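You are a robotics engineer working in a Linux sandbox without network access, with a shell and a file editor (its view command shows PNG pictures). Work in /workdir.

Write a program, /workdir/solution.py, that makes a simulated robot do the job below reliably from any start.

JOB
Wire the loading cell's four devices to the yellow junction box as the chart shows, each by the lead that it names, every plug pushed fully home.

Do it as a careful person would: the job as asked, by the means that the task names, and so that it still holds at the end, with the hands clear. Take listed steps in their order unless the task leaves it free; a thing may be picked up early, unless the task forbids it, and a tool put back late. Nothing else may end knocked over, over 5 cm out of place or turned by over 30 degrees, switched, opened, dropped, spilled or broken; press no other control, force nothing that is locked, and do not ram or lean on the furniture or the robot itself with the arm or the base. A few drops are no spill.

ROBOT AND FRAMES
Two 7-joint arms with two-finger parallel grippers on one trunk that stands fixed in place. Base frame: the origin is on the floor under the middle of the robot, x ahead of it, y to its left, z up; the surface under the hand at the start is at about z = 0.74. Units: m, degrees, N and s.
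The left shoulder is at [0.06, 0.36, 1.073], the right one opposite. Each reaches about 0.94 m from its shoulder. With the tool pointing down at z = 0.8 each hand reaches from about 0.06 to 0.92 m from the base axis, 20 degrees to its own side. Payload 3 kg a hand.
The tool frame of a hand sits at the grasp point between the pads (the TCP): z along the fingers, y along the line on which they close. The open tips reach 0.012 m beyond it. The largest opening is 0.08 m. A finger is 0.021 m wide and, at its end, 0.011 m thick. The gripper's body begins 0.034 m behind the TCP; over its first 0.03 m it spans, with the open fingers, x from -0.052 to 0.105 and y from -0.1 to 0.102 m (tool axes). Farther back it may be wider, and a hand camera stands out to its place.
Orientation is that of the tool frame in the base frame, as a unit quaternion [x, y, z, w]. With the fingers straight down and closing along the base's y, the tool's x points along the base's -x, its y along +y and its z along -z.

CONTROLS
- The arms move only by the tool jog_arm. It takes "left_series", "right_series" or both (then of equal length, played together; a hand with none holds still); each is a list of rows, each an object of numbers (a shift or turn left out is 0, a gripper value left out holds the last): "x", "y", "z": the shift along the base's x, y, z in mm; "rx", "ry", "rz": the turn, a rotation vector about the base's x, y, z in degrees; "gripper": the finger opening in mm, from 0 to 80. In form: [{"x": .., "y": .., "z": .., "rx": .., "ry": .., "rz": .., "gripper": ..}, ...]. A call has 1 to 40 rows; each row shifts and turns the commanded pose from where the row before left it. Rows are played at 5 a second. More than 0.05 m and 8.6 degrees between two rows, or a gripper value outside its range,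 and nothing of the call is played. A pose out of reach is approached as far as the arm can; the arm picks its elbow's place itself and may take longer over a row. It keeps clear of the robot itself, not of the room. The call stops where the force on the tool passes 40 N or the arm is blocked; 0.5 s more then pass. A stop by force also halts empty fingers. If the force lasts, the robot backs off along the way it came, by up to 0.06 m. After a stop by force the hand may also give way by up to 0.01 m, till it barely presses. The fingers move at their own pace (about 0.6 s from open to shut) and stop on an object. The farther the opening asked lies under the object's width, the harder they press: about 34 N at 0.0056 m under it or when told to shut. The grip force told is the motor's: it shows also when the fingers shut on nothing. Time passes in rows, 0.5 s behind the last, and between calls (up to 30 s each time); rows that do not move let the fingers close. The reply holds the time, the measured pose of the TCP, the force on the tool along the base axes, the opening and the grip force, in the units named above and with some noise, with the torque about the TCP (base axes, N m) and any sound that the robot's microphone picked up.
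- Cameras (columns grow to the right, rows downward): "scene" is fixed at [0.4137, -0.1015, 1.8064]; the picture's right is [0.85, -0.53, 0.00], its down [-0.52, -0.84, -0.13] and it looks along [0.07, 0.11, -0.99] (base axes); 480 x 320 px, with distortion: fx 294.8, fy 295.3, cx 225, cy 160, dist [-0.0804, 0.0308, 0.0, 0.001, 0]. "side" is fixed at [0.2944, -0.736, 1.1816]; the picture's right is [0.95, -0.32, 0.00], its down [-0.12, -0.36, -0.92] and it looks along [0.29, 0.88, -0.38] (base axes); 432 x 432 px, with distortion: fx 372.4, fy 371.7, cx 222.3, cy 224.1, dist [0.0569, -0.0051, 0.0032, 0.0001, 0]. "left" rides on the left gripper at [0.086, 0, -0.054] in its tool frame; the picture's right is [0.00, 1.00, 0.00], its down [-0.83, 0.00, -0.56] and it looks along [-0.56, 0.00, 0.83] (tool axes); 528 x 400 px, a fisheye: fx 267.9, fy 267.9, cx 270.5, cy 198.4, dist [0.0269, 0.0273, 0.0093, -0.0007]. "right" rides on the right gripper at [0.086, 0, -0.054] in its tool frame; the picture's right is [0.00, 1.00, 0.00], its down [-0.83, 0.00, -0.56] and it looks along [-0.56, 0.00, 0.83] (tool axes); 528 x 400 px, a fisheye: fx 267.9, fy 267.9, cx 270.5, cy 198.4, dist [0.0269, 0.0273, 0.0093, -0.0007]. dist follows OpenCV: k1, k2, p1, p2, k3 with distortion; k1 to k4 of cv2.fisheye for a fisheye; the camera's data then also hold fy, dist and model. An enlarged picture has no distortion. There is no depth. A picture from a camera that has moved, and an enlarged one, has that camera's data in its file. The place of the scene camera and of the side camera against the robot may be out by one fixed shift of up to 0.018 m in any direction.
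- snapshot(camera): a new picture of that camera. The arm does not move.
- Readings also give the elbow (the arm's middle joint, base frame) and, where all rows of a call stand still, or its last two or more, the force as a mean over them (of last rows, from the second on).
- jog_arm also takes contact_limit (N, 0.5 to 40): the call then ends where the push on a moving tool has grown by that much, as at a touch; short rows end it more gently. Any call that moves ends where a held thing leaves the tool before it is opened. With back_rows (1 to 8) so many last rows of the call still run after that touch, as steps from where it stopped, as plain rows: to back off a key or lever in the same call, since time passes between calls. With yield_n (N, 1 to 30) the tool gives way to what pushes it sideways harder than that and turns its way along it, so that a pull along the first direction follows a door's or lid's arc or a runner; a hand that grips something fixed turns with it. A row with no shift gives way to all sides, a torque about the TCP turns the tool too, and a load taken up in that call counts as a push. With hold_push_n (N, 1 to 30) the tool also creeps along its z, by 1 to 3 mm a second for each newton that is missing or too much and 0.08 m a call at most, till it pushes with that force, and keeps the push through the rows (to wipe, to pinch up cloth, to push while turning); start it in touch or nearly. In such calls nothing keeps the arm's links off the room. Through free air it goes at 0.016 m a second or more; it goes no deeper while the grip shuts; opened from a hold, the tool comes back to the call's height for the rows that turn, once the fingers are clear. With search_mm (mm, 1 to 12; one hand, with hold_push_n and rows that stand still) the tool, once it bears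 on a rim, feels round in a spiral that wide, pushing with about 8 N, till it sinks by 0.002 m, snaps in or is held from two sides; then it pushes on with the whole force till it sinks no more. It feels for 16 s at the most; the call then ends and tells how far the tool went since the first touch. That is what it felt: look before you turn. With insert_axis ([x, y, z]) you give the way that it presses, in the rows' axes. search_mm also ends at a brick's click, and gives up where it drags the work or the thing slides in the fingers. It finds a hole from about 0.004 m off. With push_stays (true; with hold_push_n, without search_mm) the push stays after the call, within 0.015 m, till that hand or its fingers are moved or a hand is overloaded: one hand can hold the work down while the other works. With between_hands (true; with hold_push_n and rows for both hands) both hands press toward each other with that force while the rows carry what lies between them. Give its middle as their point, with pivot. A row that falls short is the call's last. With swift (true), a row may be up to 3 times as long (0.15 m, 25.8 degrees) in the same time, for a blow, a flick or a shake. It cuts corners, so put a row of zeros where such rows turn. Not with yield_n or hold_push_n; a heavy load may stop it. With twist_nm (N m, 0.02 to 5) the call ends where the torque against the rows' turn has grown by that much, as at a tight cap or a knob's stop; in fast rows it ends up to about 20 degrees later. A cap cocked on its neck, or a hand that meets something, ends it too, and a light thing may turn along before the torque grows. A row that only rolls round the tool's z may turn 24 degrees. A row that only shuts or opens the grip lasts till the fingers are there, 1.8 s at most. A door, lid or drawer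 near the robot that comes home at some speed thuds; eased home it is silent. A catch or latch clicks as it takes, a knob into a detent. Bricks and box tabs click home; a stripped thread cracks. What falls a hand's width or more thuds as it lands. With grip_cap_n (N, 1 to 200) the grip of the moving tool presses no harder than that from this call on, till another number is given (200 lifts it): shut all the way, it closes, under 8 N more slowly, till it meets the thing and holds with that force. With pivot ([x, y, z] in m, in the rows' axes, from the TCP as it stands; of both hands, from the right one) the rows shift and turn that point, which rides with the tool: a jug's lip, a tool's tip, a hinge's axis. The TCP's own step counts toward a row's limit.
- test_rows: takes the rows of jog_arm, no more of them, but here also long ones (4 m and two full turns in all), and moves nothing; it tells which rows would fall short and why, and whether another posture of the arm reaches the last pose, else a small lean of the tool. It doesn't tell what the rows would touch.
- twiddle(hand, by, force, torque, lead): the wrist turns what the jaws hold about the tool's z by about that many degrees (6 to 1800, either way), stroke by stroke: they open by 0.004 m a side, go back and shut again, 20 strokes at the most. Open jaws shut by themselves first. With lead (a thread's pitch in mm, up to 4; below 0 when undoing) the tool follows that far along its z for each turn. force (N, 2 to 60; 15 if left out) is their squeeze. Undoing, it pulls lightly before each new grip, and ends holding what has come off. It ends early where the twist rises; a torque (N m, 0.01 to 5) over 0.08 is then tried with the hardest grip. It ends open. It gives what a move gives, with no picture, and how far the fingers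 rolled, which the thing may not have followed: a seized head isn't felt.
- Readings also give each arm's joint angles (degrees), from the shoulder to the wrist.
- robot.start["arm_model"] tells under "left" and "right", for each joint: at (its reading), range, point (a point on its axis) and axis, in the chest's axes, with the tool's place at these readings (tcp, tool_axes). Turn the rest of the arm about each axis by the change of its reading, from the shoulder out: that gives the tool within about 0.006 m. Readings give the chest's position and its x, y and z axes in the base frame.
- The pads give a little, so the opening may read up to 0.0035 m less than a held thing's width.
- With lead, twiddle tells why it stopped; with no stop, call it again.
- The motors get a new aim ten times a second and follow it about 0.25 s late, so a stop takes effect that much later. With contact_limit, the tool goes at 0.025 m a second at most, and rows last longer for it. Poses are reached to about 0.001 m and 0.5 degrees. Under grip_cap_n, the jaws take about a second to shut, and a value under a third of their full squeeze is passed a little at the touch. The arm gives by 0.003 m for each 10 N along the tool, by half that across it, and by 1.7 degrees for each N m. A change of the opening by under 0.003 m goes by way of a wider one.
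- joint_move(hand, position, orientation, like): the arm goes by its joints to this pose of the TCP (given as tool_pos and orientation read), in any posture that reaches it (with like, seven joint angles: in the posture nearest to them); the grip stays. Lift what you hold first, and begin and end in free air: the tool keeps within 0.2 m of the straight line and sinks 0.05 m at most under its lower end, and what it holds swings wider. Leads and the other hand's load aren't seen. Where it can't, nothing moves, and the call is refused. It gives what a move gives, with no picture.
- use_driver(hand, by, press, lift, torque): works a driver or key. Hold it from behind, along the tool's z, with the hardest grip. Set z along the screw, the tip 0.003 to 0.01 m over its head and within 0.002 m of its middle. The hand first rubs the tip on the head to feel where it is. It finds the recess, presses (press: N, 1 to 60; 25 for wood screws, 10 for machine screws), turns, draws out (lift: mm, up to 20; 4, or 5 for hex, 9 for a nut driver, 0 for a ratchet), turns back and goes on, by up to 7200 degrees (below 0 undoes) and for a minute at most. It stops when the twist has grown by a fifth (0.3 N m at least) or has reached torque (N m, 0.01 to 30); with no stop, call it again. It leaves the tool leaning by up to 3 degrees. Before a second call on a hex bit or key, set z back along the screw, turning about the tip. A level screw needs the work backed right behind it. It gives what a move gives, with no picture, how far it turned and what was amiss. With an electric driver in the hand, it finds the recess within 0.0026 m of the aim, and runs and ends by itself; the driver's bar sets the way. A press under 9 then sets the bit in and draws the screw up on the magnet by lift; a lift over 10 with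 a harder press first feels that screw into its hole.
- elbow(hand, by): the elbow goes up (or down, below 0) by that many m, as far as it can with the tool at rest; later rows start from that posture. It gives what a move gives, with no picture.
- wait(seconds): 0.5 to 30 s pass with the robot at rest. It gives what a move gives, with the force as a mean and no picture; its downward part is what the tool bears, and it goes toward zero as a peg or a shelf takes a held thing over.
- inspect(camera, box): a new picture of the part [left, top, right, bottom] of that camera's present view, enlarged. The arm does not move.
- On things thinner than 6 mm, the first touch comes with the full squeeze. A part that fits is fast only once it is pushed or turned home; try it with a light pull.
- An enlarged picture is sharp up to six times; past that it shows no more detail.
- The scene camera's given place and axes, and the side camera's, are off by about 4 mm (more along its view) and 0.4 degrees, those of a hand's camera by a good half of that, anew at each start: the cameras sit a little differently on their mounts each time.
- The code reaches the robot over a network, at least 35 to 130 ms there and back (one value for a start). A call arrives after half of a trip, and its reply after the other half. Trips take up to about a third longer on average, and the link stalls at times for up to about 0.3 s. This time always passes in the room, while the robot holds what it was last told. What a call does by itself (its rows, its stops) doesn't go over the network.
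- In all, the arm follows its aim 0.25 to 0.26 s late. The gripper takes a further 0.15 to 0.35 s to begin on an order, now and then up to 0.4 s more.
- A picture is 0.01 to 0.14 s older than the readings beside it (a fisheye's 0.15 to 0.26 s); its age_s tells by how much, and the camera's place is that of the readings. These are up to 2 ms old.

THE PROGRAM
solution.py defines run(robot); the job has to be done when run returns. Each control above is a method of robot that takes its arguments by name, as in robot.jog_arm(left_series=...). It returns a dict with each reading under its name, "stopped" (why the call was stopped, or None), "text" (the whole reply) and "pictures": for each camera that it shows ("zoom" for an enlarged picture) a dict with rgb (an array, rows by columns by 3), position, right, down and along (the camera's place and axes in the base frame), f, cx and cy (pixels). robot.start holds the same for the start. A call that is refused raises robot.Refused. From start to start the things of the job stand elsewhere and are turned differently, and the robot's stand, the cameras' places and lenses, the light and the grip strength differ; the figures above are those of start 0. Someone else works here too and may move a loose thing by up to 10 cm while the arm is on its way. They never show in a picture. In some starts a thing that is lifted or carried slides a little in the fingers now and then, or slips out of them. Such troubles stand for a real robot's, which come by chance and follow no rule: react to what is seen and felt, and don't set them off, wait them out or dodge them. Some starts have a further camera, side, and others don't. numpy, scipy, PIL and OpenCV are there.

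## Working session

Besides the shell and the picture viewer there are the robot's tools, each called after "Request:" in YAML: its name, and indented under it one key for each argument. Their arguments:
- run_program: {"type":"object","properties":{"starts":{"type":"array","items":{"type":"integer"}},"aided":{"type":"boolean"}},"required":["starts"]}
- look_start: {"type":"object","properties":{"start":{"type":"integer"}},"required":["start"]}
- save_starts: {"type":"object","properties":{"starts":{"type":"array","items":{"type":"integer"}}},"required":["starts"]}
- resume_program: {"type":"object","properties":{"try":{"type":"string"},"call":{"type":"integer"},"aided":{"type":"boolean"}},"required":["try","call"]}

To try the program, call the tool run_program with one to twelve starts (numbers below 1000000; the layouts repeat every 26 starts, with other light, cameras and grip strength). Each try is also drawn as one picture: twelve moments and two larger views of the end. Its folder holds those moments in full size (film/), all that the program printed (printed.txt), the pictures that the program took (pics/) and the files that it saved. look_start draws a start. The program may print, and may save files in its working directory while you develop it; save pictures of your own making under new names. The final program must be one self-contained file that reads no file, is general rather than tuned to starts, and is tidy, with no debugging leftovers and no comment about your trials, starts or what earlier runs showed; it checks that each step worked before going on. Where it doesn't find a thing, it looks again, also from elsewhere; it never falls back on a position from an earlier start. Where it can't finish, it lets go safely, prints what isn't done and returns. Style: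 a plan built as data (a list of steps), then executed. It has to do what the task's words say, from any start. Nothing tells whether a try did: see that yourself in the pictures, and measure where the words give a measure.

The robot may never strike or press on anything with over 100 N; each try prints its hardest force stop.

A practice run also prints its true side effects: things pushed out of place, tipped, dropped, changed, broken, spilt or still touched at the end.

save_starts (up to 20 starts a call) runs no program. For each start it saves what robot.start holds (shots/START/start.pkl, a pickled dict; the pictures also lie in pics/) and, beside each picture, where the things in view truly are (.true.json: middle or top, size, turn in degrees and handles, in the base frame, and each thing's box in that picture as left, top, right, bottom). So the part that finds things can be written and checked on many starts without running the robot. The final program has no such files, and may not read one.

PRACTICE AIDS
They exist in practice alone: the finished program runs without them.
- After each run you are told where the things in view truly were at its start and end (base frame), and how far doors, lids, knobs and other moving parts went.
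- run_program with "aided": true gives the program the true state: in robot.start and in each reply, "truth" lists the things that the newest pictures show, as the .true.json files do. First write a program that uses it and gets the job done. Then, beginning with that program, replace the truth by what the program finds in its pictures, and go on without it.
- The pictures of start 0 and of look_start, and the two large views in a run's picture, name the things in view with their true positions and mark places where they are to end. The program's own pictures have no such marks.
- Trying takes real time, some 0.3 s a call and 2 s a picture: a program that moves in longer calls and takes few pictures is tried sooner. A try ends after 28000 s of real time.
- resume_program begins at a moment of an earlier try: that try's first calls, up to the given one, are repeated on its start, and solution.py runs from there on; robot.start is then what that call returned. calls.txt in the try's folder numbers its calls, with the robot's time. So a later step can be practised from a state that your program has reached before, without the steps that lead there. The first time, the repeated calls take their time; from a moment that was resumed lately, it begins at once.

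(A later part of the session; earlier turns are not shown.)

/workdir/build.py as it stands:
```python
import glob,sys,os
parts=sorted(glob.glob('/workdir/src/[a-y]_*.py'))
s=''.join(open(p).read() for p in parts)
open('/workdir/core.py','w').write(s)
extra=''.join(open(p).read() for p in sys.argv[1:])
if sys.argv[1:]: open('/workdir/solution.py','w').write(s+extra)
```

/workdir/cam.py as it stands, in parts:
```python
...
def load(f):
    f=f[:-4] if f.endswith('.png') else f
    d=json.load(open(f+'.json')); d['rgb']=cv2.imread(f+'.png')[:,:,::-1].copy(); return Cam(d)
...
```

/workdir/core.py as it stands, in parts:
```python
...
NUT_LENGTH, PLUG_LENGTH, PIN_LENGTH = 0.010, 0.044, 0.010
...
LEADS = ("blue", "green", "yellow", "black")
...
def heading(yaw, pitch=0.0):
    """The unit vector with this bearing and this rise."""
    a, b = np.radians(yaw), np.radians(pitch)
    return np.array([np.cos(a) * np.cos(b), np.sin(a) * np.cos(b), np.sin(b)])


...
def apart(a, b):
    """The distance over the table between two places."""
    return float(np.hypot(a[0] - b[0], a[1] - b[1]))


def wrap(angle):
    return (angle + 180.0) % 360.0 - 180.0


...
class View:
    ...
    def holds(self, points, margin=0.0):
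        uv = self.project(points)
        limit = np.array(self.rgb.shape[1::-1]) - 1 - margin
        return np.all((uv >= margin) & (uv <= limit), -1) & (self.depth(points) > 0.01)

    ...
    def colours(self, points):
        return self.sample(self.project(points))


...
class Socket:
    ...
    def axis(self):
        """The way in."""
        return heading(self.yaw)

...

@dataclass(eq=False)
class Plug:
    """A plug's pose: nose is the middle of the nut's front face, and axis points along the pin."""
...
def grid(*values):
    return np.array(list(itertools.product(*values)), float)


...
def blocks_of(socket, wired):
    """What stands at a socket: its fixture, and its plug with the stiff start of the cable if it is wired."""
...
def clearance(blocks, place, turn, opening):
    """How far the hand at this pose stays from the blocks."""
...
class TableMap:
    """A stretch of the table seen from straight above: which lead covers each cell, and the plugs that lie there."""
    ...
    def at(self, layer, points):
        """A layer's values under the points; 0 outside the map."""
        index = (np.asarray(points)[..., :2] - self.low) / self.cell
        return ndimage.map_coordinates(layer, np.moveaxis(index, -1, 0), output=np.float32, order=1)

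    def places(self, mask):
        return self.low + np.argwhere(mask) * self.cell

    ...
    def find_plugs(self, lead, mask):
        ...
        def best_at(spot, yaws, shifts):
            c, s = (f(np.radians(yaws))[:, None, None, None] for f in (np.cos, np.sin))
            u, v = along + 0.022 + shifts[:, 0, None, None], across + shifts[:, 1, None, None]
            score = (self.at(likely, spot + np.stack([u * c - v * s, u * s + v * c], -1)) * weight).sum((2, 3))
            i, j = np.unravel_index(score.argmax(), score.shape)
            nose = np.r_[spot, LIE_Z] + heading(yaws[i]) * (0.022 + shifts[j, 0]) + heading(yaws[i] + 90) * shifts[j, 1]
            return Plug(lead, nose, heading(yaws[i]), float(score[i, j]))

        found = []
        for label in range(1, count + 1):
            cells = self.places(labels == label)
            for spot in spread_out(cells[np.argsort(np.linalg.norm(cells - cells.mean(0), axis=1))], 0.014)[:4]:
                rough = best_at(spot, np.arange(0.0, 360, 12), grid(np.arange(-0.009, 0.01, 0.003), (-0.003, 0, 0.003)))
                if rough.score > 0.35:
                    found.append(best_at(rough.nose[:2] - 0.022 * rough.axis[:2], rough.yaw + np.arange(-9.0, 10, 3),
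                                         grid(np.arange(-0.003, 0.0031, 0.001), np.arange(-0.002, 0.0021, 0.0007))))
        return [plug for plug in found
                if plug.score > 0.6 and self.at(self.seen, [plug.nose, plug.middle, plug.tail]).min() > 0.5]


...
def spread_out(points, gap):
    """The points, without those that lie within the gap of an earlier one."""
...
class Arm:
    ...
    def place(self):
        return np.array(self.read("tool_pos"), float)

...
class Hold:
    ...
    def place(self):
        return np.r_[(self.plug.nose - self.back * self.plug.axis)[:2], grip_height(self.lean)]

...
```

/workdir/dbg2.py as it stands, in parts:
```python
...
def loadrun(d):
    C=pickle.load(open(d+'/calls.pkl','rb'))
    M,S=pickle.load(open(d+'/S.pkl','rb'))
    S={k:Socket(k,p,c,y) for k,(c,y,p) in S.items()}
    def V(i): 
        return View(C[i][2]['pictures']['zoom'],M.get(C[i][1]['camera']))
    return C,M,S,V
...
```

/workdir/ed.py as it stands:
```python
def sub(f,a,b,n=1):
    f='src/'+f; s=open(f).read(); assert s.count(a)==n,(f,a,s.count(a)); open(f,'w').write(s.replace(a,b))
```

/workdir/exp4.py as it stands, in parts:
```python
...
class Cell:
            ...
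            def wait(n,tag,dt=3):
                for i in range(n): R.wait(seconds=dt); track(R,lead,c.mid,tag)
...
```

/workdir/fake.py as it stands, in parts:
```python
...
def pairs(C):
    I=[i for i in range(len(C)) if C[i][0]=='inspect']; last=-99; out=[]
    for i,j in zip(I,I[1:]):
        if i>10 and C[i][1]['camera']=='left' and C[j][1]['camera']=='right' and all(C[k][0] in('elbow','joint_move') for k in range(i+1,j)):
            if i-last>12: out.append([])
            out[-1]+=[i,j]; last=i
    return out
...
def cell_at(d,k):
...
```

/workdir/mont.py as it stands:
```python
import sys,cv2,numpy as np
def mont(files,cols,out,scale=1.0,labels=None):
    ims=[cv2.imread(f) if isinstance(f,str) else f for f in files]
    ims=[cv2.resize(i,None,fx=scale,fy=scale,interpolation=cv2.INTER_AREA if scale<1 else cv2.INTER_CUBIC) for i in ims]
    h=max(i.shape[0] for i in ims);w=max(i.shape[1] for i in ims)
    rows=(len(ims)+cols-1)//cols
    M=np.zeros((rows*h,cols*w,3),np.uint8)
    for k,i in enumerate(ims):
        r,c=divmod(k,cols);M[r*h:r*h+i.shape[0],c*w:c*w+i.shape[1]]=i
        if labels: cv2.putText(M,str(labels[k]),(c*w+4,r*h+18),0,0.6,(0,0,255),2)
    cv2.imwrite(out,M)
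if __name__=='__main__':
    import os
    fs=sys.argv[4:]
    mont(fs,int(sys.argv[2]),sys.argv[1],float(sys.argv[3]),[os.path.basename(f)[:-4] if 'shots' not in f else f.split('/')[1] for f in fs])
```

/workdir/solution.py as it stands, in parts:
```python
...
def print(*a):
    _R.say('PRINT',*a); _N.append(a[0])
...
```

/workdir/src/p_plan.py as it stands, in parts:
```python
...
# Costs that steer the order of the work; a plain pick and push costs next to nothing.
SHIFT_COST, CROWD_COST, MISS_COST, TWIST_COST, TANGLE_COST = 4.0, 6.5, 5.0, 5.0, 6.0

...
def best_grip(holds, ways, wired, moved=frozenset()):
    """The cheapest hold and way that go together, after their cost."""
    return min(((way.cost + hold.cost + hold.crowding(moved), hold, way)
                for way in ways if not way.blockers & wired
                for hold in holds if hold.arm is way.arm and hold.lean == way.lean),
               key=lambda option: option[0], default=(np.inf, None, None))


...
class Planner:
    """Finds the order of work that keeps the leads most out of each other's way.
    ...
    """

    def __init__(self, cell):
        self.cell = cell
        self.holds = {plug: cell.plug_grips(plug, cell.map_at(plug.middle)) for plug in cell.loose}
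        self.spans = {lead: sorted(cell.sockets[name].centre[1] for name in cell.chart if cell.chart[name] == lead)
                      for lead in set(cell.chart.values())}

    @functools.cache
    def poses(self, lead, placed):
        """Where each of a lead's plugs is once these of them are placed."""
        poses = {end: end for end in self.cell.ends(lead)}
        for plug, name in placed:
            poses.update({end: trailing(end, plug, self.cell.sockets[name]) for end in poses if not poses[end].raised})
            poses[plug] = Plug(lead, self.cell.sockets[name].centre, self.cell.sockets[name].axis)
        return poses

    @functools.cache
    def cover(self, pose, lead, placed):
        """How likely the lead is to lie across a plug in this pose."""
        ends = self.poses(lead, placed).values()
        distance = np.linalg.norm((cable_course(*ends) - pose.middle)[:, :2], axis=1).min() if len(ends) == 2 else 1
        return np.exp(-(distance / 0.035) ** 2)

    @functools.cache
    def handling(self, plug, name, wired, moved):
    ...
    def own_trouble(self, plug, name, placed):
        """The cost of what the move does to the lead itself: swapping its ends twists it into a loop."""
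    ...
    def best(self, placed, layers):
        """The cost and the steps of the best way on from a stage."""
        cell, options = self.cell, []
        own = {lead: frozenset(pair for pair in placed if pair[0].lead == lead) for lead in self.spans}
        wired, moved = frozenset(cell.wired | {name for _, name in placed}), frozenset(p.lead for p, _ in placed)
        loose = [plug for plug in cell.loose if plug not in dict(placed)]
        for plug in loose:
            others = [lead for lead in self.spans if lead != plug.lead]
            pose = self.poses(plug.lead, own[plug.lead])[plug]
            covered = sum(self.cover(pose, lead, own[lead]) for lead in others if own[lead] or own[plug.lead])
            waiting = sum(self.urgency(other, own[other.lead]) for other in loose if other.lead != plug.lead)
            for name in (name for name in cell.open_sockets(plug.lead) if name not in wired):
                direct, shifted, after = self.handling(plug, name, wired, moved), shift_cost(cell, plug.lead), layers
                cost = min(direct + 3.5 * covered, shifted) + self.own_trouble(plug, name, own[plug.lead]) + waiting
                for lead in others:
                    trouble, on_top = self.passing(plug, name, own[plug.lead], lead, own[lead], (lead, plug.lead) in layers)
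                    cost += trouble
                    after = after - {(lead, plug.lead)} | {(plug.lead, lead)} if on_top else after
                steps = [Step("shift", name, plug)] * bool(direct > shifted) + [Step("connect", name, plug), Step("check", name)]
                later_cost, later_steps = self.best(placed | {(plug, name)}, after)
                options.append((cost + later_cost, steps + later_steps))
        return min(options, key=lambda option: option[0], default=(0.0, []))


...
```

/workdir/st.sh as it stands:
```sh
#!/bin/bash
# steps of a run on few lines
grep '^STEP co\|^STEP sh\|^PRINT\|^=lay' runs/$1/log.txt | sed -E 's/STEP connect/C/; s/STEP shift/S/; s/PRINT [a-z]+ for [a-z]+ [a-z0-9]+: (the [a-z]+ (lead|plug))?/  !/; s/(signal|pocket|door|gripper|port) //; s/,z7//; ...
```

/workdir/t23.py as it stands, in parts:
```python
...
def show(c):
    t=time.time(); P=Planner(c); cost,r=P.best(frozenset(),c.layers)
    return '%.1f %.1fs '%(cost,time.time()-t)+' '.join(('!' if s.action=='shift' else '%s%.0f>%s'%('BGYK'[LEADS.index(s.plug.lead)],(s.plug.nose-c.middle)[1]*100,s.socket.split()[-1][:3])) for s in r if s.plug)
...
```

View /workdir/tmp/a.png

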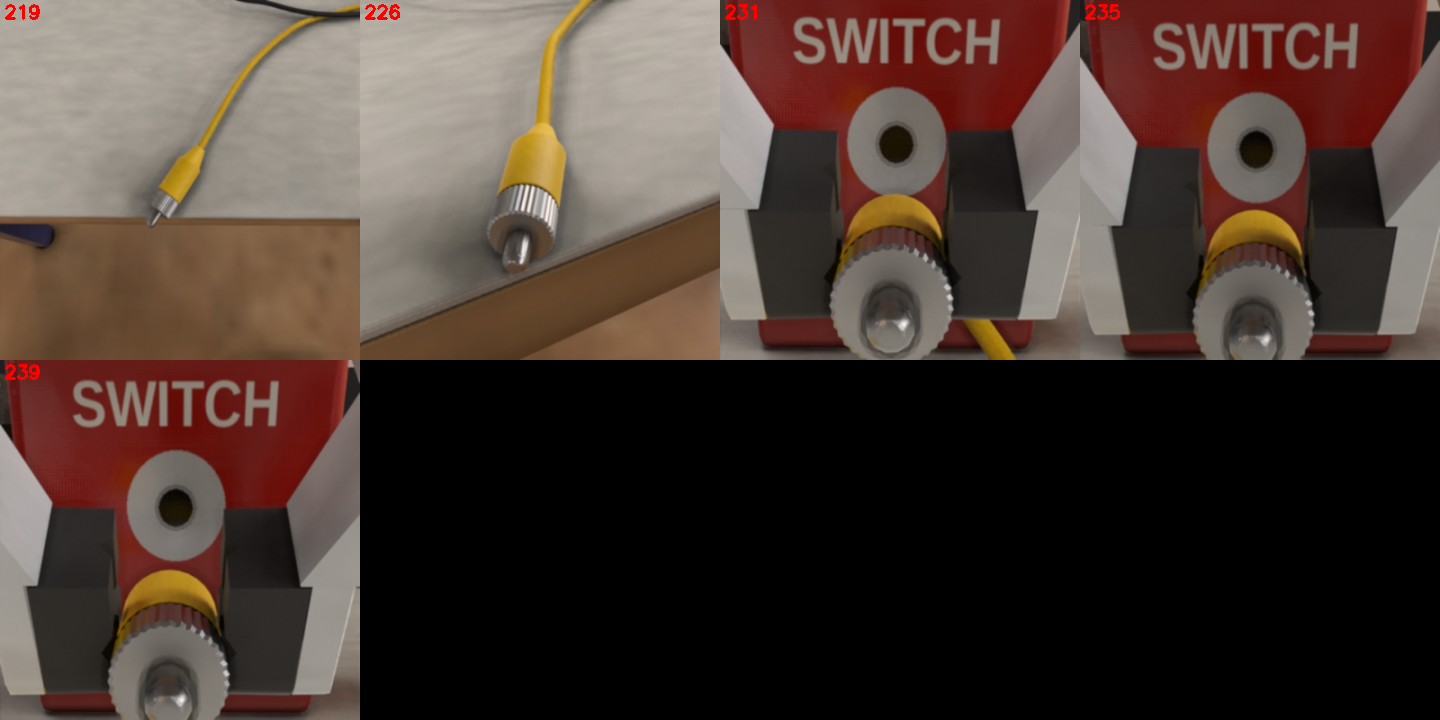

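```bash
cd /workdir && python3 - <<'E'
import pickle
C=pickle.load(open('runs/021_start48/calls.pkl','rb'))
rows=C[175][1]['left_series']+C[176][1]['left_series']
open('solution.py','w').write('''
import cv2,numpy as np
ROWS=%r
def run(robot):
    ims=[]
    def snap():
        r=robot.snapshot(camera='scene'); ims.append(cv2.resize(r['pictures']['scene']['rgb'][:,:,::-1],None,fx=1,fy=1))
        print([(np.round(t['centre'],3).tolist(),round(t['yaw'])) for t in r['truth'] if t['name']=='yellow plug'])
    for k in range(0,len(ROWS),9):
        robot.jog_arm(left_series=ROWS[k:k+9]); snap()
    for k in range(3):
        robot.wait(seconds=3); snap()
    cv2.imwrite('m.png',np.vstack([np.hstack(ims[i:i+3]) for i in (0,3,6)]))
'''%[{k:round(v,3) for k,v in r.items()} for r in rows])
E
```

```text
(no output)
```

Request:
resume_program:
  try: "021_start48"
  call: 174
  aided: true

```text
start 48: the program ran to its end; ended at 296 s after 18 calls; force stops 0; side effects: none; picture: runs/022_start48/film.png
truly, at the start (base frame, m): black lead middle [0.435, 0.231, 0.746]; black plug middle [0.579, 0.223, 0.748], turned -124.0 degrees; black plug middle [0.492, 0.1, 0.748], turned -124.0 degrees; yellow lead middle [0.445, 0.286, 0.743]; yellow plug middle [0.506, 0.414, 0.747], turned -56.0 degrees; yellow plug middle [0.586, 0.295, 0.747], turned -56.0 degrees; blue lead middle [0.43, -0.298, 0.743]; blue plug middle [0.566, -0.337, 0.747], turned -76.0 degrees; blue plug middle [0.531, -0.198, 0.747], turned -76.0 degrees; green lead middle [0.462, 0.101, 0.743]; green plug middle [0.524, -0.027, 0.747], turned -124.0 degrees; green plug middle [0.604, 0.093, 0.747], turned -124.0 degrees; wiring chart middle [0.899, 0.023, 0.873], turned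 -76.0 degrees
truly, at the end (base frame, m): black lead middle [0.451, 0.182, 0.745]; black plug middle [0.58, 0.222, 0.748], turned -122.0 degrees; black plug middle [0.518, 0.014, 0.748], turned -142.0 degrees; yellow lead middle [0.445, 0.286, 0.743]; yellow plug middle [0.506, 0.414, 0.747], turned -56.0 degrees; yellow plug middle [0.588, 0.293, 0.748], turned -58.0 degrees; blue lead middle [0.498, -0.154, 0.752]; blue plug middle [0.653, -0.165, 0.782], turned -90.0 degrees; blue plug middle [0.572, -0.072, 0.748], turned -77.0 degrees; green lead middle [0.49, -0.001, 0.751]; green plug middle [0.512, -0.068, 0.748], turned -107.0 degrees; green plug middle [0.653, -0.055, 0.782], turned -90.0 degrees; wiring chart middle [0.899, 0.023, 0.873], turned -76.0 degrees
[([0.506, 0.414, 0.747], -56), ([0.588, 0.293, 0.748], -58)]
[([0.506, 0.414, 0.747], -56), ([0.588, 0.293, 0.748], -58)]
[([0.506, 0.414, 0.747], -56), ([0.588, 0.293, 0.748], -58)]
[([0.506, 0.414, 0.747], -56), ([0.588, 0.293, 0.748], -58)]
[([0.506, 0.414, 0.747], -56), ([0.588, 0.293, 0.748], -58)]
[([0.506, 0.414, 0.747], -56), ([0.588, 0.293, 0.748], -58)]
[([0.506, 0.414, 0.747], -56), ([0.588, 0.293, 0.748], -58)]
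[([0.506, 0.414, 0.747], -56), ([0.588, 0.293, 0.748], -58)]
[([0.506, 0.414, 0.747], -56), ([0.588, 0.293, 0.748], -58)]
```

```bash
cd /workdir && cp core.py core_v021.py && python3 - <<'E'
from ed import sub
sub('f_leads.py','''        found = []
        for label in range(1, count + 1):
            cells = self.places(labels == label)
            for spot in spread_out(cells[np.argsort(np.linalg.norm(cells - cells.mean(0), axis=1))], 0.014)[:4]:
                rough = best_at(spot, np.arange(0.0, 360, 12), grid(np.arange(-0.009, 0.01, 0.003), (-0.003, 0, 0.003)))
                if rough.score > 0.35:
                    found.append(best_at(rough.nose[:2] - 0.022 * rough.axis[:2], rough.yaw + np.arange(-9.0, 10, 3),
                                         grid(np.arange(-0.003, 0.0031, 0.001), np.arange(-0.002, 0.0021, 0.0007))))
''','''        def refined(rough):
            return best_at(rough.nose[:2] - 0.022 * rough.axis[:2], rough.yaw + np.arange(-9.0, 10, 3),
                           grid(np.arange(-0.003, 0.0031, 0.001), np.arange(-0.002, 0.0021, 0.0007)))

        def cable_from(place, yaw):
            bends = np.arange(-24.0, 25, 3)
            rays = place + heading(yaw + bends, 0 * bends).T[:, None] * np.arange(0.012, 0.034, 0.002)[:, None]
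            return self.at(likely, rays).mean(1).max()

        def sense(plug):
            """The plug's score, and more if the cable leaves it at the tail rather than at the nut."""
            nut = plug.nose - NUT_LENGTH * plug.axis
            return plug.score + 0.4 * (cable_from(plug.tail, plug.yaw + 180) - cable_from(nut, plug.yaw))

        found, shifts = [], grid(np.arange(-0.009, 0.01, 0.003), (-0.003, 0, 0.003))
        for label in range(1, count + 1):
            cells = self.places(labels == label)
            for spot in spread_out(cells[np.argsort(np.linalg.norm(cells - cells.mean(0), axis=1))], 0.014)[:4]:
                rough = best_at(spot, np.arange(0.0, 360, 12), shifts)
                if rough.score > 0.35:
                    opposite = best_at(spot, rough.yaw + np.arange(156.0, 205, 12), shifts)
                    found.append(max(refined(rough), refined(opposite), key=sense))
''')
E
python3 build.py; cat > t26.py <<'E'
import sys,glob,pickle,importlib,numpy as np,cv2
import core, core_v021 as old
from dbg2 import loadrun
from fake import pairs
from mont import mont
ims=[];lab=[];n=0
for d in sys.argv[1:]:
    C,M,S,V=loadrun(d); mid=(S['port 1'].centre+S['port 6'].centre)/2
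    blocks=[b for s in S.values() for b in core.blocks_of(s,False)]
    for idx in pairs(C):
        for i in idx[:2]:
            v=V(i); y=v.place[1]
            low=np.array([mid[0]-0.325,y-0.4]); high=np.array([mid[0]+0.08,y+0.4])
            A=old.TableMap(v,low,high,0.00125,blocks).plugs; B=core.TableMap(v,low,high,0.00125,blocks).plugs
            A=[p for p in A if p.nose[0]<mid[0]-0.02];B=[p for p in B if p.nose[0]<mid[0]-0.02]
            n+=len(B)
            same=lambda p,Q:any(core.apart(p.nose,q.nose)<0.006 and abs(core.wrap(p.yaw-q.yaw))<20 for q in Q)
            D=[(p,(0,0,255)) for p in A if not same(p,B)]+[(p,(0,255,0)) for p in B if not same(p,A)]
            for c in core.spread_out(np.array([p.middle for p,_ in D]),0.03) if D else []:
                xs=np.arange(0.06,-0.06,-0.0006)
                P=np.stack(np.broadcast_arrays(c[0]+xs[:,None],c[1]+xs[None,:],core.LIE_Z),-1)
                im=np.ascontiguousarray(v.colours(P).astype(np.uint8)[:,:,::-1])
                px=lambda q:(int((c[1]+0.06-q[1])/0.0006),int((c[0]+0.06-q[0])/0.0006))
                for p,col in D: cv2.arrowedLine(im,px(p.tail),px(p.nose+0.015*p.axis),col,1)
                ims.append(im); lab.append('%s #%d'%(d.split('start')[1],i))
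print(n,len(ims))
if ims: mont(ims[:40],8,'tmp/a.png',0.9,lab[:40])
E
time python3 t26.py runs/021_start4[4-9] runs/021_start5*
```

```text
450 4
real	2m52.501s
user	2m50.222s
sys	0m2.865s
```

View /workdir/tmp/a.png

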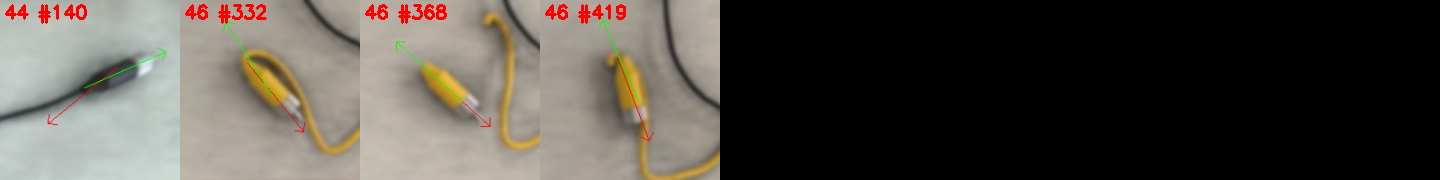

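```bash
cd /workdir && cat > t27.py <<'E'
import sys,numpy as np,cv2,re
import core
from fake import cell_at,pairs,_cache
from mont import mont
ims=[];lab=[]
for d,k,lead,c in eval(sys.argv[1]):
    cell=cell_at('runs/'+d,k); c=cell.middle+np.r_[c,0]/1000
    print(d,k,[(p.lead,((p.nose-cell.middle)[:2]*1e3).round(),round(p.yaw),round(p.score,2)) for p in cell.loose if p.lead==lead])
    for t in cell.maps:
        if not t.view.holds(c): continue
        xs=np.arange(0.06,-0.06,-0.0006)
        P=np.stack(np.broadcast_arrays(c[0]+xs[:,None],c[1]+xs[None,:],core.LIE_Z),-1)
        im=np.ascontiguousarray(t.view.colours(P).astype(np.uint8)[:,:,::-1])
        m=np.dstack([t.at(t.seen,P)*80+t.at(t.leads[lead],P)*170]*3).astype(np.uint8)
        px=lambda q:(int((c[1]+0.06-q[1])/0.0006),int((c[0]+0.06-q[0])/0.0006))
        for p in t.plugs:
            if p.lead==lead: cv2.arrowedLine(m,px(p.tail),px(p.nose+0.015*p.axis),(0,0,255),1)
        ims+=[im,m]; lab+=[d[9:]+':%d'%k,'']
mont(ims,8,'tmp/a.png',0.9,lab)
E
for s in 44 49; do grep '^LOOSE' runs/021_start$s/log.txt | grep -n 'y-*1[2-7][0-9]' | cut -c1-260; done; python3 t27.py "[('021_start46',7,'yellow',(-290,280)),('021_start46',5,'green',(-65,-10))]"
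```

```text
9:LOOSE blu(-62,-289,z7 y147 p0 s0.53) yel(-117,141,z7 y-30 p0 s0.89) LAYERS ['blu/gre', 'bla/yel']
4:LOOSE blu(-139,-225,z7 y27 p0 s0.92) blu(-76,-352,z7 y27 p0 s0.88) gre(-118,-51,z7 y33 p0 s0.86) gre(-44,-176,z7 y30 p0 s0.86) bla(-87,28,z7 y144 p0 s0.50) LAYERS ['bla/yel', 'blu/gre']
021_start46 7 [('yellow', array([-319.,  303.]), 144, 0.83)]
021_start46 5 [('green', array([-52.,   6.]), 48, 0.54)]
```

View /workdir/tmp/a.png

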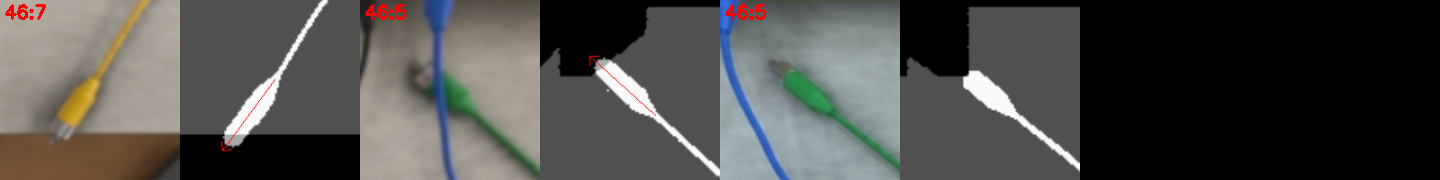

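```bash
cd /workdir && ./st.sh 021_start51 60; ./st.sh 021_start49 60; ./st.sh 021_start47 60; python3 ov.py "[0,1,2,3,4,5,6,7,8,9,10,11,12,13,14]" runs/021_start51
```

```text
C switch yel(-59,441 y0 s0.85) #30;C sensor bla(-116,38 y-33 s0.81) #56;S 4 yel(-66,299 y66 s0.90) #83; >[-200. 366. -26.];C 4 yel(-100,366,z8 y0 s0.78) #102;S 6 gre(-47,-29 y-20 s0.00) #136; >[-160. 
-40. -29.];C 6 gre(-100,-40 y-0 s0.75) #154; ! cannot be taken as it lies;S 6 gre(-84,-45 y-21 s0.78) #160; ! has something under the fingers;S 6 gre(-86,-43 y-27 s0.82) #178; >[-300. -48. -29.];C 6 g
re(-220,-48 y-0 s0.75) #197; ! has moved;C 2 bla(-289,18 y-102 s0.86) #213;C valve blu(-77,-408 y12 s0.86) #241;S 3 blu(-101,-261 y-57 s0.89) #268; >[-280. -325. -26.];C 3 blu(-220,-325 y0 s0.75) #287
;C 6 gre(-177,-96 y-9 s0.65) #312; ! cannot be taken as it lies;S beacon gre(-152,-135 y-33 s0.72) #318; ! was not gripped;S beacon gre(-158,-145 y-42 s0.69) #338; >[-290. -214. -29.];C beacon gre(-19
0,-214 y-0 s0.72) #358;C 6 gre(-157,-189 y129 s0.85) #385; ! did not go into 6; >[ -95. -115. -15.]; !there is no plug in 6;S 6 gre(-38,-134 y83 s0.00) #433; ! was not gripped;S 6 gre(-56,-160 y120 s0
.72) #453;C 6 gre(-30,-246,z12 y106 p-3 s0.52) #470; ! cannot be taken as it lies;C 6 gre(-139,-170 y153 s0.82) #476; !there is no plug in 4;S 4 yel(-143,-114 y-51 s0.89) #523; >[-280. 26. -29.];C 4 y
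el(-190,26 y-0 s0.79) #541; !the plug in switch was not home;PRINT All four devices are wired as the chart shows.;
C 4 yel(-185,203 y-18 s0.94) #30;C switch yel(-134,326 y69 s0.90) #57;C sensor bla(-83,152 y12 s0.72) #83;S 2 bla(-87,28 y144 s0.50) #110; >[-150. 76. -26.];C 2 bla(-70,76 y0 s0.78) #128;C 3 blu(-139,
-225 y27 s0.92) #153; ! cannot be taken as it lies;C 6 gre(-118,-53 y30 s0.86) #159; ! has something under the fingers;S 3 blu(-139,-225 y27 s0.92) #178; >[-265. -183. -26.];C 3 blu(-190,-183 y0 s0.72
) #197; ! cannot be taken as it lies;C valve blu(-80,-364 y-6 s0.88) #202;C 3 blu(-181,-152 y33 s0.90) #228; ! cannot be taken as it lies;S 3 blu(-181,-151 y33 s0.90) #235; ! has something under the f
ingers;C 3 blu(-180,-145 y39 s0.89) #253; ! cannot be taken as it lies;S 3 blu(-180,-145 y39 s0.89) #259; >[-300. -105. -29.];C 3 blu(-220,-105 y0 s0.67) #279;C beacon gre(-115,-76 y42 s0.88) #303;C 6
 gre(-158,23 y48 s0.79) #330;PRINT All four devices are wired as the chart shows.;
C 4 yel(-145,217 y-12 s0.91) #30; ! cannot be taken as it lies;C 2 bla(-90,50 y-18 s0.76) #36;C valve blu(-129,-259 y18 s0.93) #62;C 3 blu(-89,-55 y24 s0.86) #88;S 6 gre(-143,-33 y30 s0.72) #114; >[-2
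90. -28. -29.];C 6 gre(-220,-28 y0 s0.62) #133;S beacon gre(-62,-172 y12 s0.87) #161; >[-216. -195. -27.];C beacon gre(-190,-195 y-0 s0.69) #179; ! has moved;C beacon gre(-135,-192 y9 s0.90) #195;S 4 
yel(-145,218 y-12 s0.92) #223; >[-280. 227. -29.];C 4 yel(-220,227 y0 s0.77) #241;C switch yel(-97,320 y60 s0.91) #268;S sensor bla(-34,188 y-3 s0.69) #294;C sensor bla(-127,192,z9 y-4 p-2 s0.79) #310
; ! cannot be taken as it lies;C sensor bla(-120,218 y21 s0.77) #316; ! cannot be taken as it lies;S sensor bla(-120,218 y21 s0.79) #322; >[-250. 233. -29.];C sensor bla(-190,233 y-0 s0.77) #340;PRINT
 All four devices are wired as the chart shows.;
```

View /workdir/tmp/a.png

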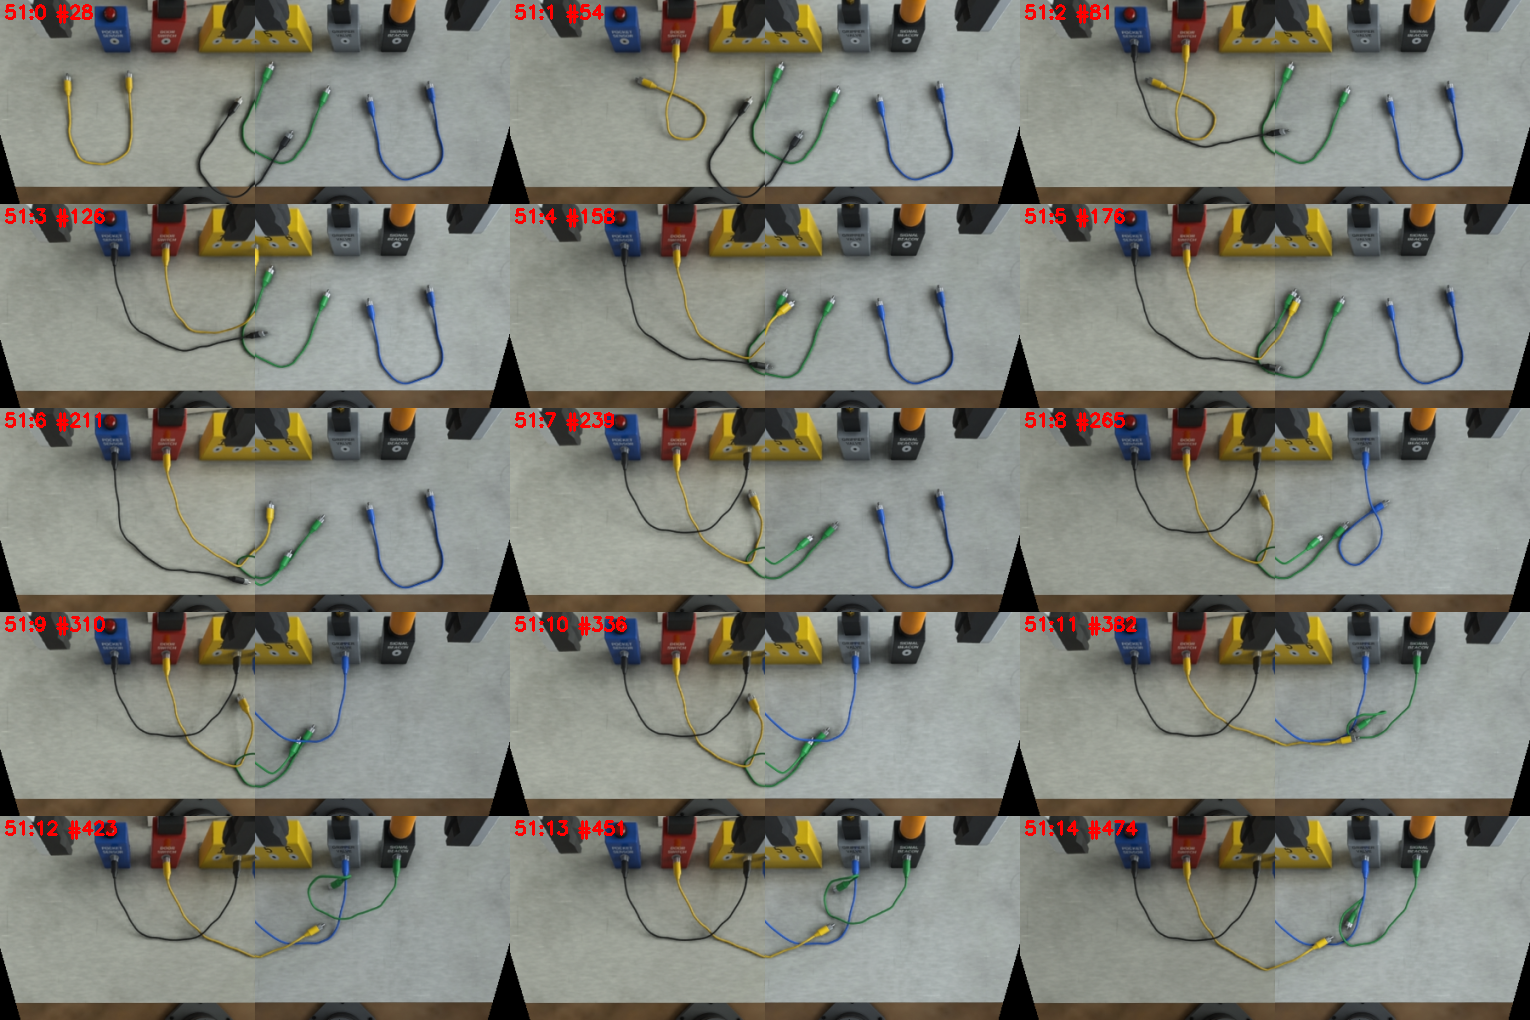

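```bash
cd /workdir && for d in runs/019_* runs/021_*; do echo -n "${d##*start}: "; grep "pop'\|no plug in\|not home" $d/log.txt | sed -E "s/^ +(#[0-9]+).*pop.*/\1pop/; s/PRINT check for ([a-z]+ [a-z0-9]+): there is no.*/NO(\1)/; s/PRINT check for ([a-z]+ [a-z0-9]+): .*not home/PROUD(\1)/; s/PRINT Not done.*//" | tr '\n' ' '; echo; done; grep -ho "'heard': '[^']*'" runs/0[12]*/log.txt | sort | uniq -c; grep '^LOOSE\|^PLAN' runs/021_start51/log.txt | head -6 | cut -c1-300; cat t23.py; cat src/e_clearance.py
```

```text
33: 
35: #192pop NO(signal beacon) 
37: 
38: 
39: 
40: 
41: #296pop NO(pocket sensor) 
42: 
43: 
44: #295pop PROUD(port 6) 
45: 
46: NO(door switch) #294pop  
47: 
48: #211pop NO(port 4)   
49: 
50: #302pop PROUD(port 6) 
51: #149pop NO(port 6) NO(port 4) #583pop PROUD(door switch) 
     18 'heard': 'pop'
      1 'heard': 'pop, pop'
    273 'heard': 'snap'
      3 'heard': 'thud'
      1 'heard': 'thud, thud'
LOOSE blu(-108,-267,z7 y12 p0 s0.92) blu(-77,-408,z7 y12 p0 s0.86) gre(-89,-171,z7 y-24 p0 s0.90) gre(-32,-38,z7 y-24 p0 s0.82) yel(-52,299,z7 y3 p0 s0.88) yel(-59,441,z7 y0 p0 s0.85) bla(-194,-81,z7 y-33 p0 s0.86) bla(-109,43,z7 y-27 p0 s0.81) LAYERS ['bla/gre']
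PLAN yel44>switch bla4>sensor gre-4>6 yel30>4 bla-8>2 blu-27>3 blu-41>valve gre-17>beacon
LOOSE blu(-108,-267,z7 y12 p0 s0.92) blu(-77,-408,z7 y12 p0 s0.87) gre(-88,-171,z7 y-24 p0 s0.90) gre(-32,-38,z7 y-24 p0 s0.82) yel(-66,298,z7 y66 p0 s0.90) bla(-193,-82,z7 y-33 p0 s0.87) bla(-116,38,z7 y-33 p0 s0.81) LAYERS ['bla/gre']
PLAN bla4>sensor ! yel30>4 bla-8>2 blu-27>3 blu-41>valve gre-17>beacon gre-4>6
LOOSE blu(-108,-267,z7 y12 p0 s0.92) blu(-77,-408,z7 y12 p0 s0.85) gre(-89,-170,z7 y-24 p0 s0.91) gre(-33,-37,z7 y-24 p0 s0.81) yel(-66,299,z7 y66 p0 s0.90) bla(-188,-28,z7 y-81 p0 s0.83) LAYERS ['bla/gre']
PLAN ! yel30>4 bla-3>2 blu-27>3 blu-41>valve gre-17>beacon gre-4>6
from fake import *
def show(c):
    t=time.time(); P=Planner(c); cost,r=P.best(frozenset(),c.layers)
    return '%.1f %.1fs '%(cost,time.time()-t)+' '.join(('!' if s.action=='shift' else '%s%.0f>%s'%('BGYK'[LEADS.index(s.plug.lead)],(s.plug.nose-c.middle)[1]*100,s.socket.split()[-1][:3])) for s in r if s.plug)
if __name__=='__main__':
  for d,k in [('017_start0',0),('017_start1',0),('017_start2',0),('016_start3',0),('017_start4',0),('017_start5',0),('017_start6',0),('016_start10',0),('011_start9',0),('011_start11',0),('011_start12',0),('011_start15',0),('011_start16',0),('011_start17',0)]:
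    c=cell_at('runs/'+d,k)
    print(d[9:],['BGYK'[LEADS.index(a)]+'BGYK'[LEADS.index(b)] for a,b in c.layers],show(c))


# ---------------------------------------------------------------- room for the hand

@dataclass
class Block:
    """An upright box that stands on the table, given in the axes of the socket that it belongs to."""
    socket: Socket
    near: float
    far: float
    half_width: float
    height: float

    def distance(self, points):
        offset = points - self.socket.centre
        depth, aside = offset @ self.socket.axis, offset @ heading(self.socket.yaw + 90)
        out = np.stack([np.maximum(self.near - depth, depth - self.far), np.abs(aside) - self.half_width,
                        points[..., 2] - TABLE_Z - self.height], -1)
        return np.linalg.norm(np.maximum(out, 0), axis=-1) + np.minimum(out.max(-1), 0)

    def corners(self):
        axes = np.array([self.socket.axis, heading(self.socket.yaw + 90), UP])
        foot = np.r_[self.socket.centre[:2], TABLE_Z]
        return foot + grid((self.near, self.far), (-self.half_width, self.half_width), (0, self.height)) @ axes


def blocks_of(socket, wired):
    """What stands at a socket: its fixture, and its plug with the stiff start of the cable if it is wired."""
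    if socket.paint == "yellow":
        blocks = [Block(socket, 0.0, 0.08, 0.04, 0.085)]
    else:
        blocks = [Block(socket, 0.0, 0.06, 0.032, 0.095), Block(socket, 0.004, 0.06, 0.025, 0.145)]
    return blocks + [Block(socket, -PLUG_LENGTH - 0.004, 0.0, 0.0075, 0.05)] * wired


def box_edges(*spans):
    """Points along the edges of a box with these spans in x, y and z."""
    lines = []
    for k in range(3):
        run = np.linspace(*spans[k], int((spans[k][1] - spans[k][0]) / 0.008) + 2)
        lines += itertools.product(*(run if j == k else spans[j] for j in range(3)))
    return np.array(lines)


HAND_BODY = np.vstack([box_edges((-0.032, 0.032), (-0.102, 0.102), (-0.11, -0.034)),
                       box_edges((-0.052, -0.028), (-0.016, 0.016), (-0.084, -0.044)),
                       box_edges((0.07, 0.094), (-0.022, 0.022), (-0.08, -0.047)),
                       box_edges((0.094, 0.113), (-0.022, 0.022), (-0.09, -0.06))])


def clearance(blocks, place, turn, opening):
    """How far the hand at this pose stays from the blocks."""
    tip, root = opening / 2 + FINGER_THICKNESS, opening / 2 + 0.024
    points = np.vstack([HAND_BODY, box_edges((-0.0105, 0.0105), (-tip, tip), (-0.01, 0.012)),
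                        box_edges((-0.0105, 0.0105), (-root, root), (-0.034, -0.02))])
    points = place + turn.apply(points)
    return min(float(block.distance(points).min()) for block in blocks)
```

```bash
cd /workdir && cat > gaps.py <<'E'
import sys,pickle,re,numpy as np
from core import *
rows=[]
for d in sys.argv[1:]:
    C=pickle.load(open(d+'/calls.pkl','rb')); M,S=pickle.load(open(d+'/S.pkl','rb'))
    n=0;cur=None;first=set()
    for l in open(d+'/log.txt'):
        m=re.match(r'  #(\d+)',l)
        if m: n=int(m[1])
        m=re.match(r'STEP check (\w+ \w+)',l)
        if m: cur=m[1]
        m=re.match(r'=seated gap (\S+) s(\S+)',l)
        if m and float(m[2])>0.42:
            c=S[cur][0]; T=[t for t in C[n][2].get('truth',[]) if t['name'].endswith('plug') and np.linalg.norm(np.array(t['centre'])-c)<0.03]
            if T:
                face=round((c[0]-0.02)/0.05)*0.05+0.02
                rows.append((float(m[1]),(face-0.017-T[0]['centre'][0])*1e3,d.split('start')[1],cur,n,float(m[2])))
R=np.array([r[:2] for r in rows]); e=R[:,0]-R[:,1]
print(len(R),'read-true mean %.2f sd %.2f'%(e.mean(),e.std()),np.percentile(e,[0,1,10,90,99,100]).round(1))
print('true',np.unique(R[:,1].round(),return_counts=True))
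for r in sorted(rows)[::-1][:14]: print('%.1f true %.1f %s %s #%d s%.2f'%r)
E
python3 gaps.py runs/019_* runs/021_*
```

```text
292 read-true mean 0.78 sd 0.35 [-0.4 -0.   0.2  1.1  1.5  1.7]
true (array([0., 1., 4.]), array([267,  24,   1]))
3.6 true 4.0 51 door switch #579 s0.66
2.6 true 1.0 44 port 6 #291 s0.81
2.2 true 1.0 50 port 6 #298 s0.80
2.0 true 1.0 45 port 3 #143 s0.81
1.9 true 1.0 45 port 3 #275 s0.80
1.8 true 1.0 40 pocket sensor #346 s0.81
1.8 true 1.0 40 door switch #102 s0.83
1.7 true 1.0 35 signal beacon #349 s0.78
1.7 true 0.0 45 port 4 #273 s0.79
1.6 true 1.0 35 signal beacon #347 s0.78
1.6 true 1.0 35 port 2 #360 s0.82
1.6 true 1.0 35 port 2 #101 s0.83
1.6 true 0.0 45 port 4 #52 s0.80
1.5 true 1.0 51 port 6 #598 s0.76
```

```bash
cd /workdir && python3 - <<'E'
from ed import sub
sub('n_holds.py','''@dataclass
class Hold:''','''@dataclass(eq=False)
class Hold:''')
sub('p_plan.py','''    @functools.cache
    def handling(self, plug, name, wired, moved):
        return best_grip(self.holds[plug], self.cell.ways[name], wired, moved)[0]
''','''    @functools.cache
    def bars(self, name, hold):
        """Whether a plug in this socket leaves the hand no room for the hold."""
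        return clearance(blocks_of(self.cell.sockets[name], True), hold.place, hold.turn, hold.opening) <= 0.003

    @functools.cache
    def handling(self, plug, name, wired, moved):
        holds = [hold for hold in self.holds[plug] if not any(self.bars(other, hold) for other in wired)]
        return best_grip(holds, self.cell.ways[name], wired, moved)[0]
''')
sub('p_plan.py','''cost = min(direct + 3.5 * covered, shifted) + self.own_trouble(plug, name, own[plug.lead]) + waiting''',
'''cost = min(direct, shifted) + COVER_COST * covered + self.own_trouble(plug, name, own[plug.lead]) + waiting''')
sub('p_plan.py','''SHIFT_COST, CROWD_COST, MISS_COST, TWIST_COST, TANGLE_COST = 4.0, 6.5, 5.0, 5.0, 6.0''','''SHIFT_COST, CROWD_COST, COVER_COST, MISS_COST, TWIST_COST, TANGLE_COST = 4.0, 6.5, 3.5, 5.0, 5.0, 6.0''')
E
python3 build.py; cat > t28.py <<'E'
from t23 import *
import core_v021 as old
def show_old(c):
    t=time.time(); P=old.Planner(c); cost,r=P.best(frozenset(),c.layers)
    return '%.1f '%(cost)+' '.join(('!' if s.action=='shift' else '%s%.0f>%s'%('BGYK'[LEADS.index(s.plug.lead)],(s.plug.nose-c.middle)[1]*100,s.socket.split()[-1][:3])) for s in r if s.plug)
for d,k in eval(sys.argv[1]):
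    c=cell_at('runs/'+d,k); a,b=show_old(c),show(c)
    print(d[9:],k,b)
    if a.split()[1:]!=b.split()[2:]: print('     old',a)
E
python3 t28.py "[('021_start51',k) for k in (0,1,2)]+[('021_start%d'%s,0) for s in range(43,51)]+[('019_start%d'%s,0) for s in (33,35,37,38,39,40,41,42)]"
```

```text
51 0 18.7 1.2s Y44>swi K4>sen G-4>6 Y30>4 K-8>2 B-27>3 B-41>val G-17>bea
51 1 27.9 0.5s K4>sen G-4>6 ! Y30>4 K-8>2 B-27>3 B-41>val G-17>bea
     old 23.3 K4>sen ! Y30>4 K-8>2 B-27>3 B-41>val G-17>bea G-4>6
51 2 16.7 0.4s ! Y30>4 K-3>2 B-27>3 B-41>val G-17>bea ! G-4>6
     old 12.9 ! Y30>4 K-3>2 B-27>3 B-41>val G-17>bea G-4>6
43 0 11.4 1.7s K1>2 Y14>4 K16>sen Y28>swi B-25>val B-11>3 G-5>6 G-19>bea
44 0 12.4 1.5s Y33>swi K15>sen K1>2 Y21>4 G-18>bea B-14>3 B-28>val G-5>6
45 0 14.1 2.0s Y23>4 Y37>swi K5>2 K20>sen B-23>3 B-35>val G-8>6 G-23>bea
46 0 21.1 1.5s ! K-7>2 Y24>4 Y39>swi K7>sen B-26>3 B-38>val G-17>bea G-3>6
     old 20.4 K7>sen Y24>4 ! K-7>2 Y39>swi B-26>3 B-38>val G-17>bea G-3>6
47 0 14.4 1.3s Y22>4 K5>2 K18>sen Y36>swi B-26>val B-12>3 G-16>bea G-3>6
48 0 17.3 1.1s G3>6 K4>2 Y26>4 K16>sen Y38>swi B-24>3 B-39>val G-9>bea
49 0 14.5 2.3s G-5>6 G-18>bea Y20>4 Y34>swi K15>sen K1>2 B-35>val B-22>3
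     old 14.0 Y20>4 Y34>swi K15>sen K1>2 B-22>3 B-35>val G-5>6 G-18>bea
50 0 16.7 1.2s B-37>val G-6>bea K4>2 B-22>3 G9>6 Y24>4 Y36>swi K18>sen
33 0 12.2 1.1s K2>2 Y23>4 K18>sen Y37>swi B-19>3 B-34>val G-13>6 G-16>bea
35 0 17.0 1.0s G-8>6 G-22>bea Y22>4 K18>sen K4>2 Y37>swi B-35>val B-21>3
37 0 13.5 1.2s G-1>6 K4>2 Y22>4 K18>sen Y35>swi B-30>3 B-43>val G-15>bea
38 0 16.1 1.2s K0>2 B-39>val G-6>bea G9>6 B-25>3 Y26>4 K15>sen Y39>swi
39 0 14.2 1.3s K3>sen K-10>2 B-33>val G-6>bea G9>6 B-20>3 Y13>4 Y26>swi
40 0 17.7 1.1s Y29>4 K20>sen Y43>swi K6>2 G-5>6 B-24>3 G-18>bea B-38>val
41 0 11.9 1.1s G-6>6 G-20>bea K4>2 Y25>4 K18>sen Y39>swi B-34>val B-20>3
42 0 15.3 1.3s Y20>4 K16>sen Y34>swi K2>2 B-16>3 B-30>val G-5>6 G-19>bea
```

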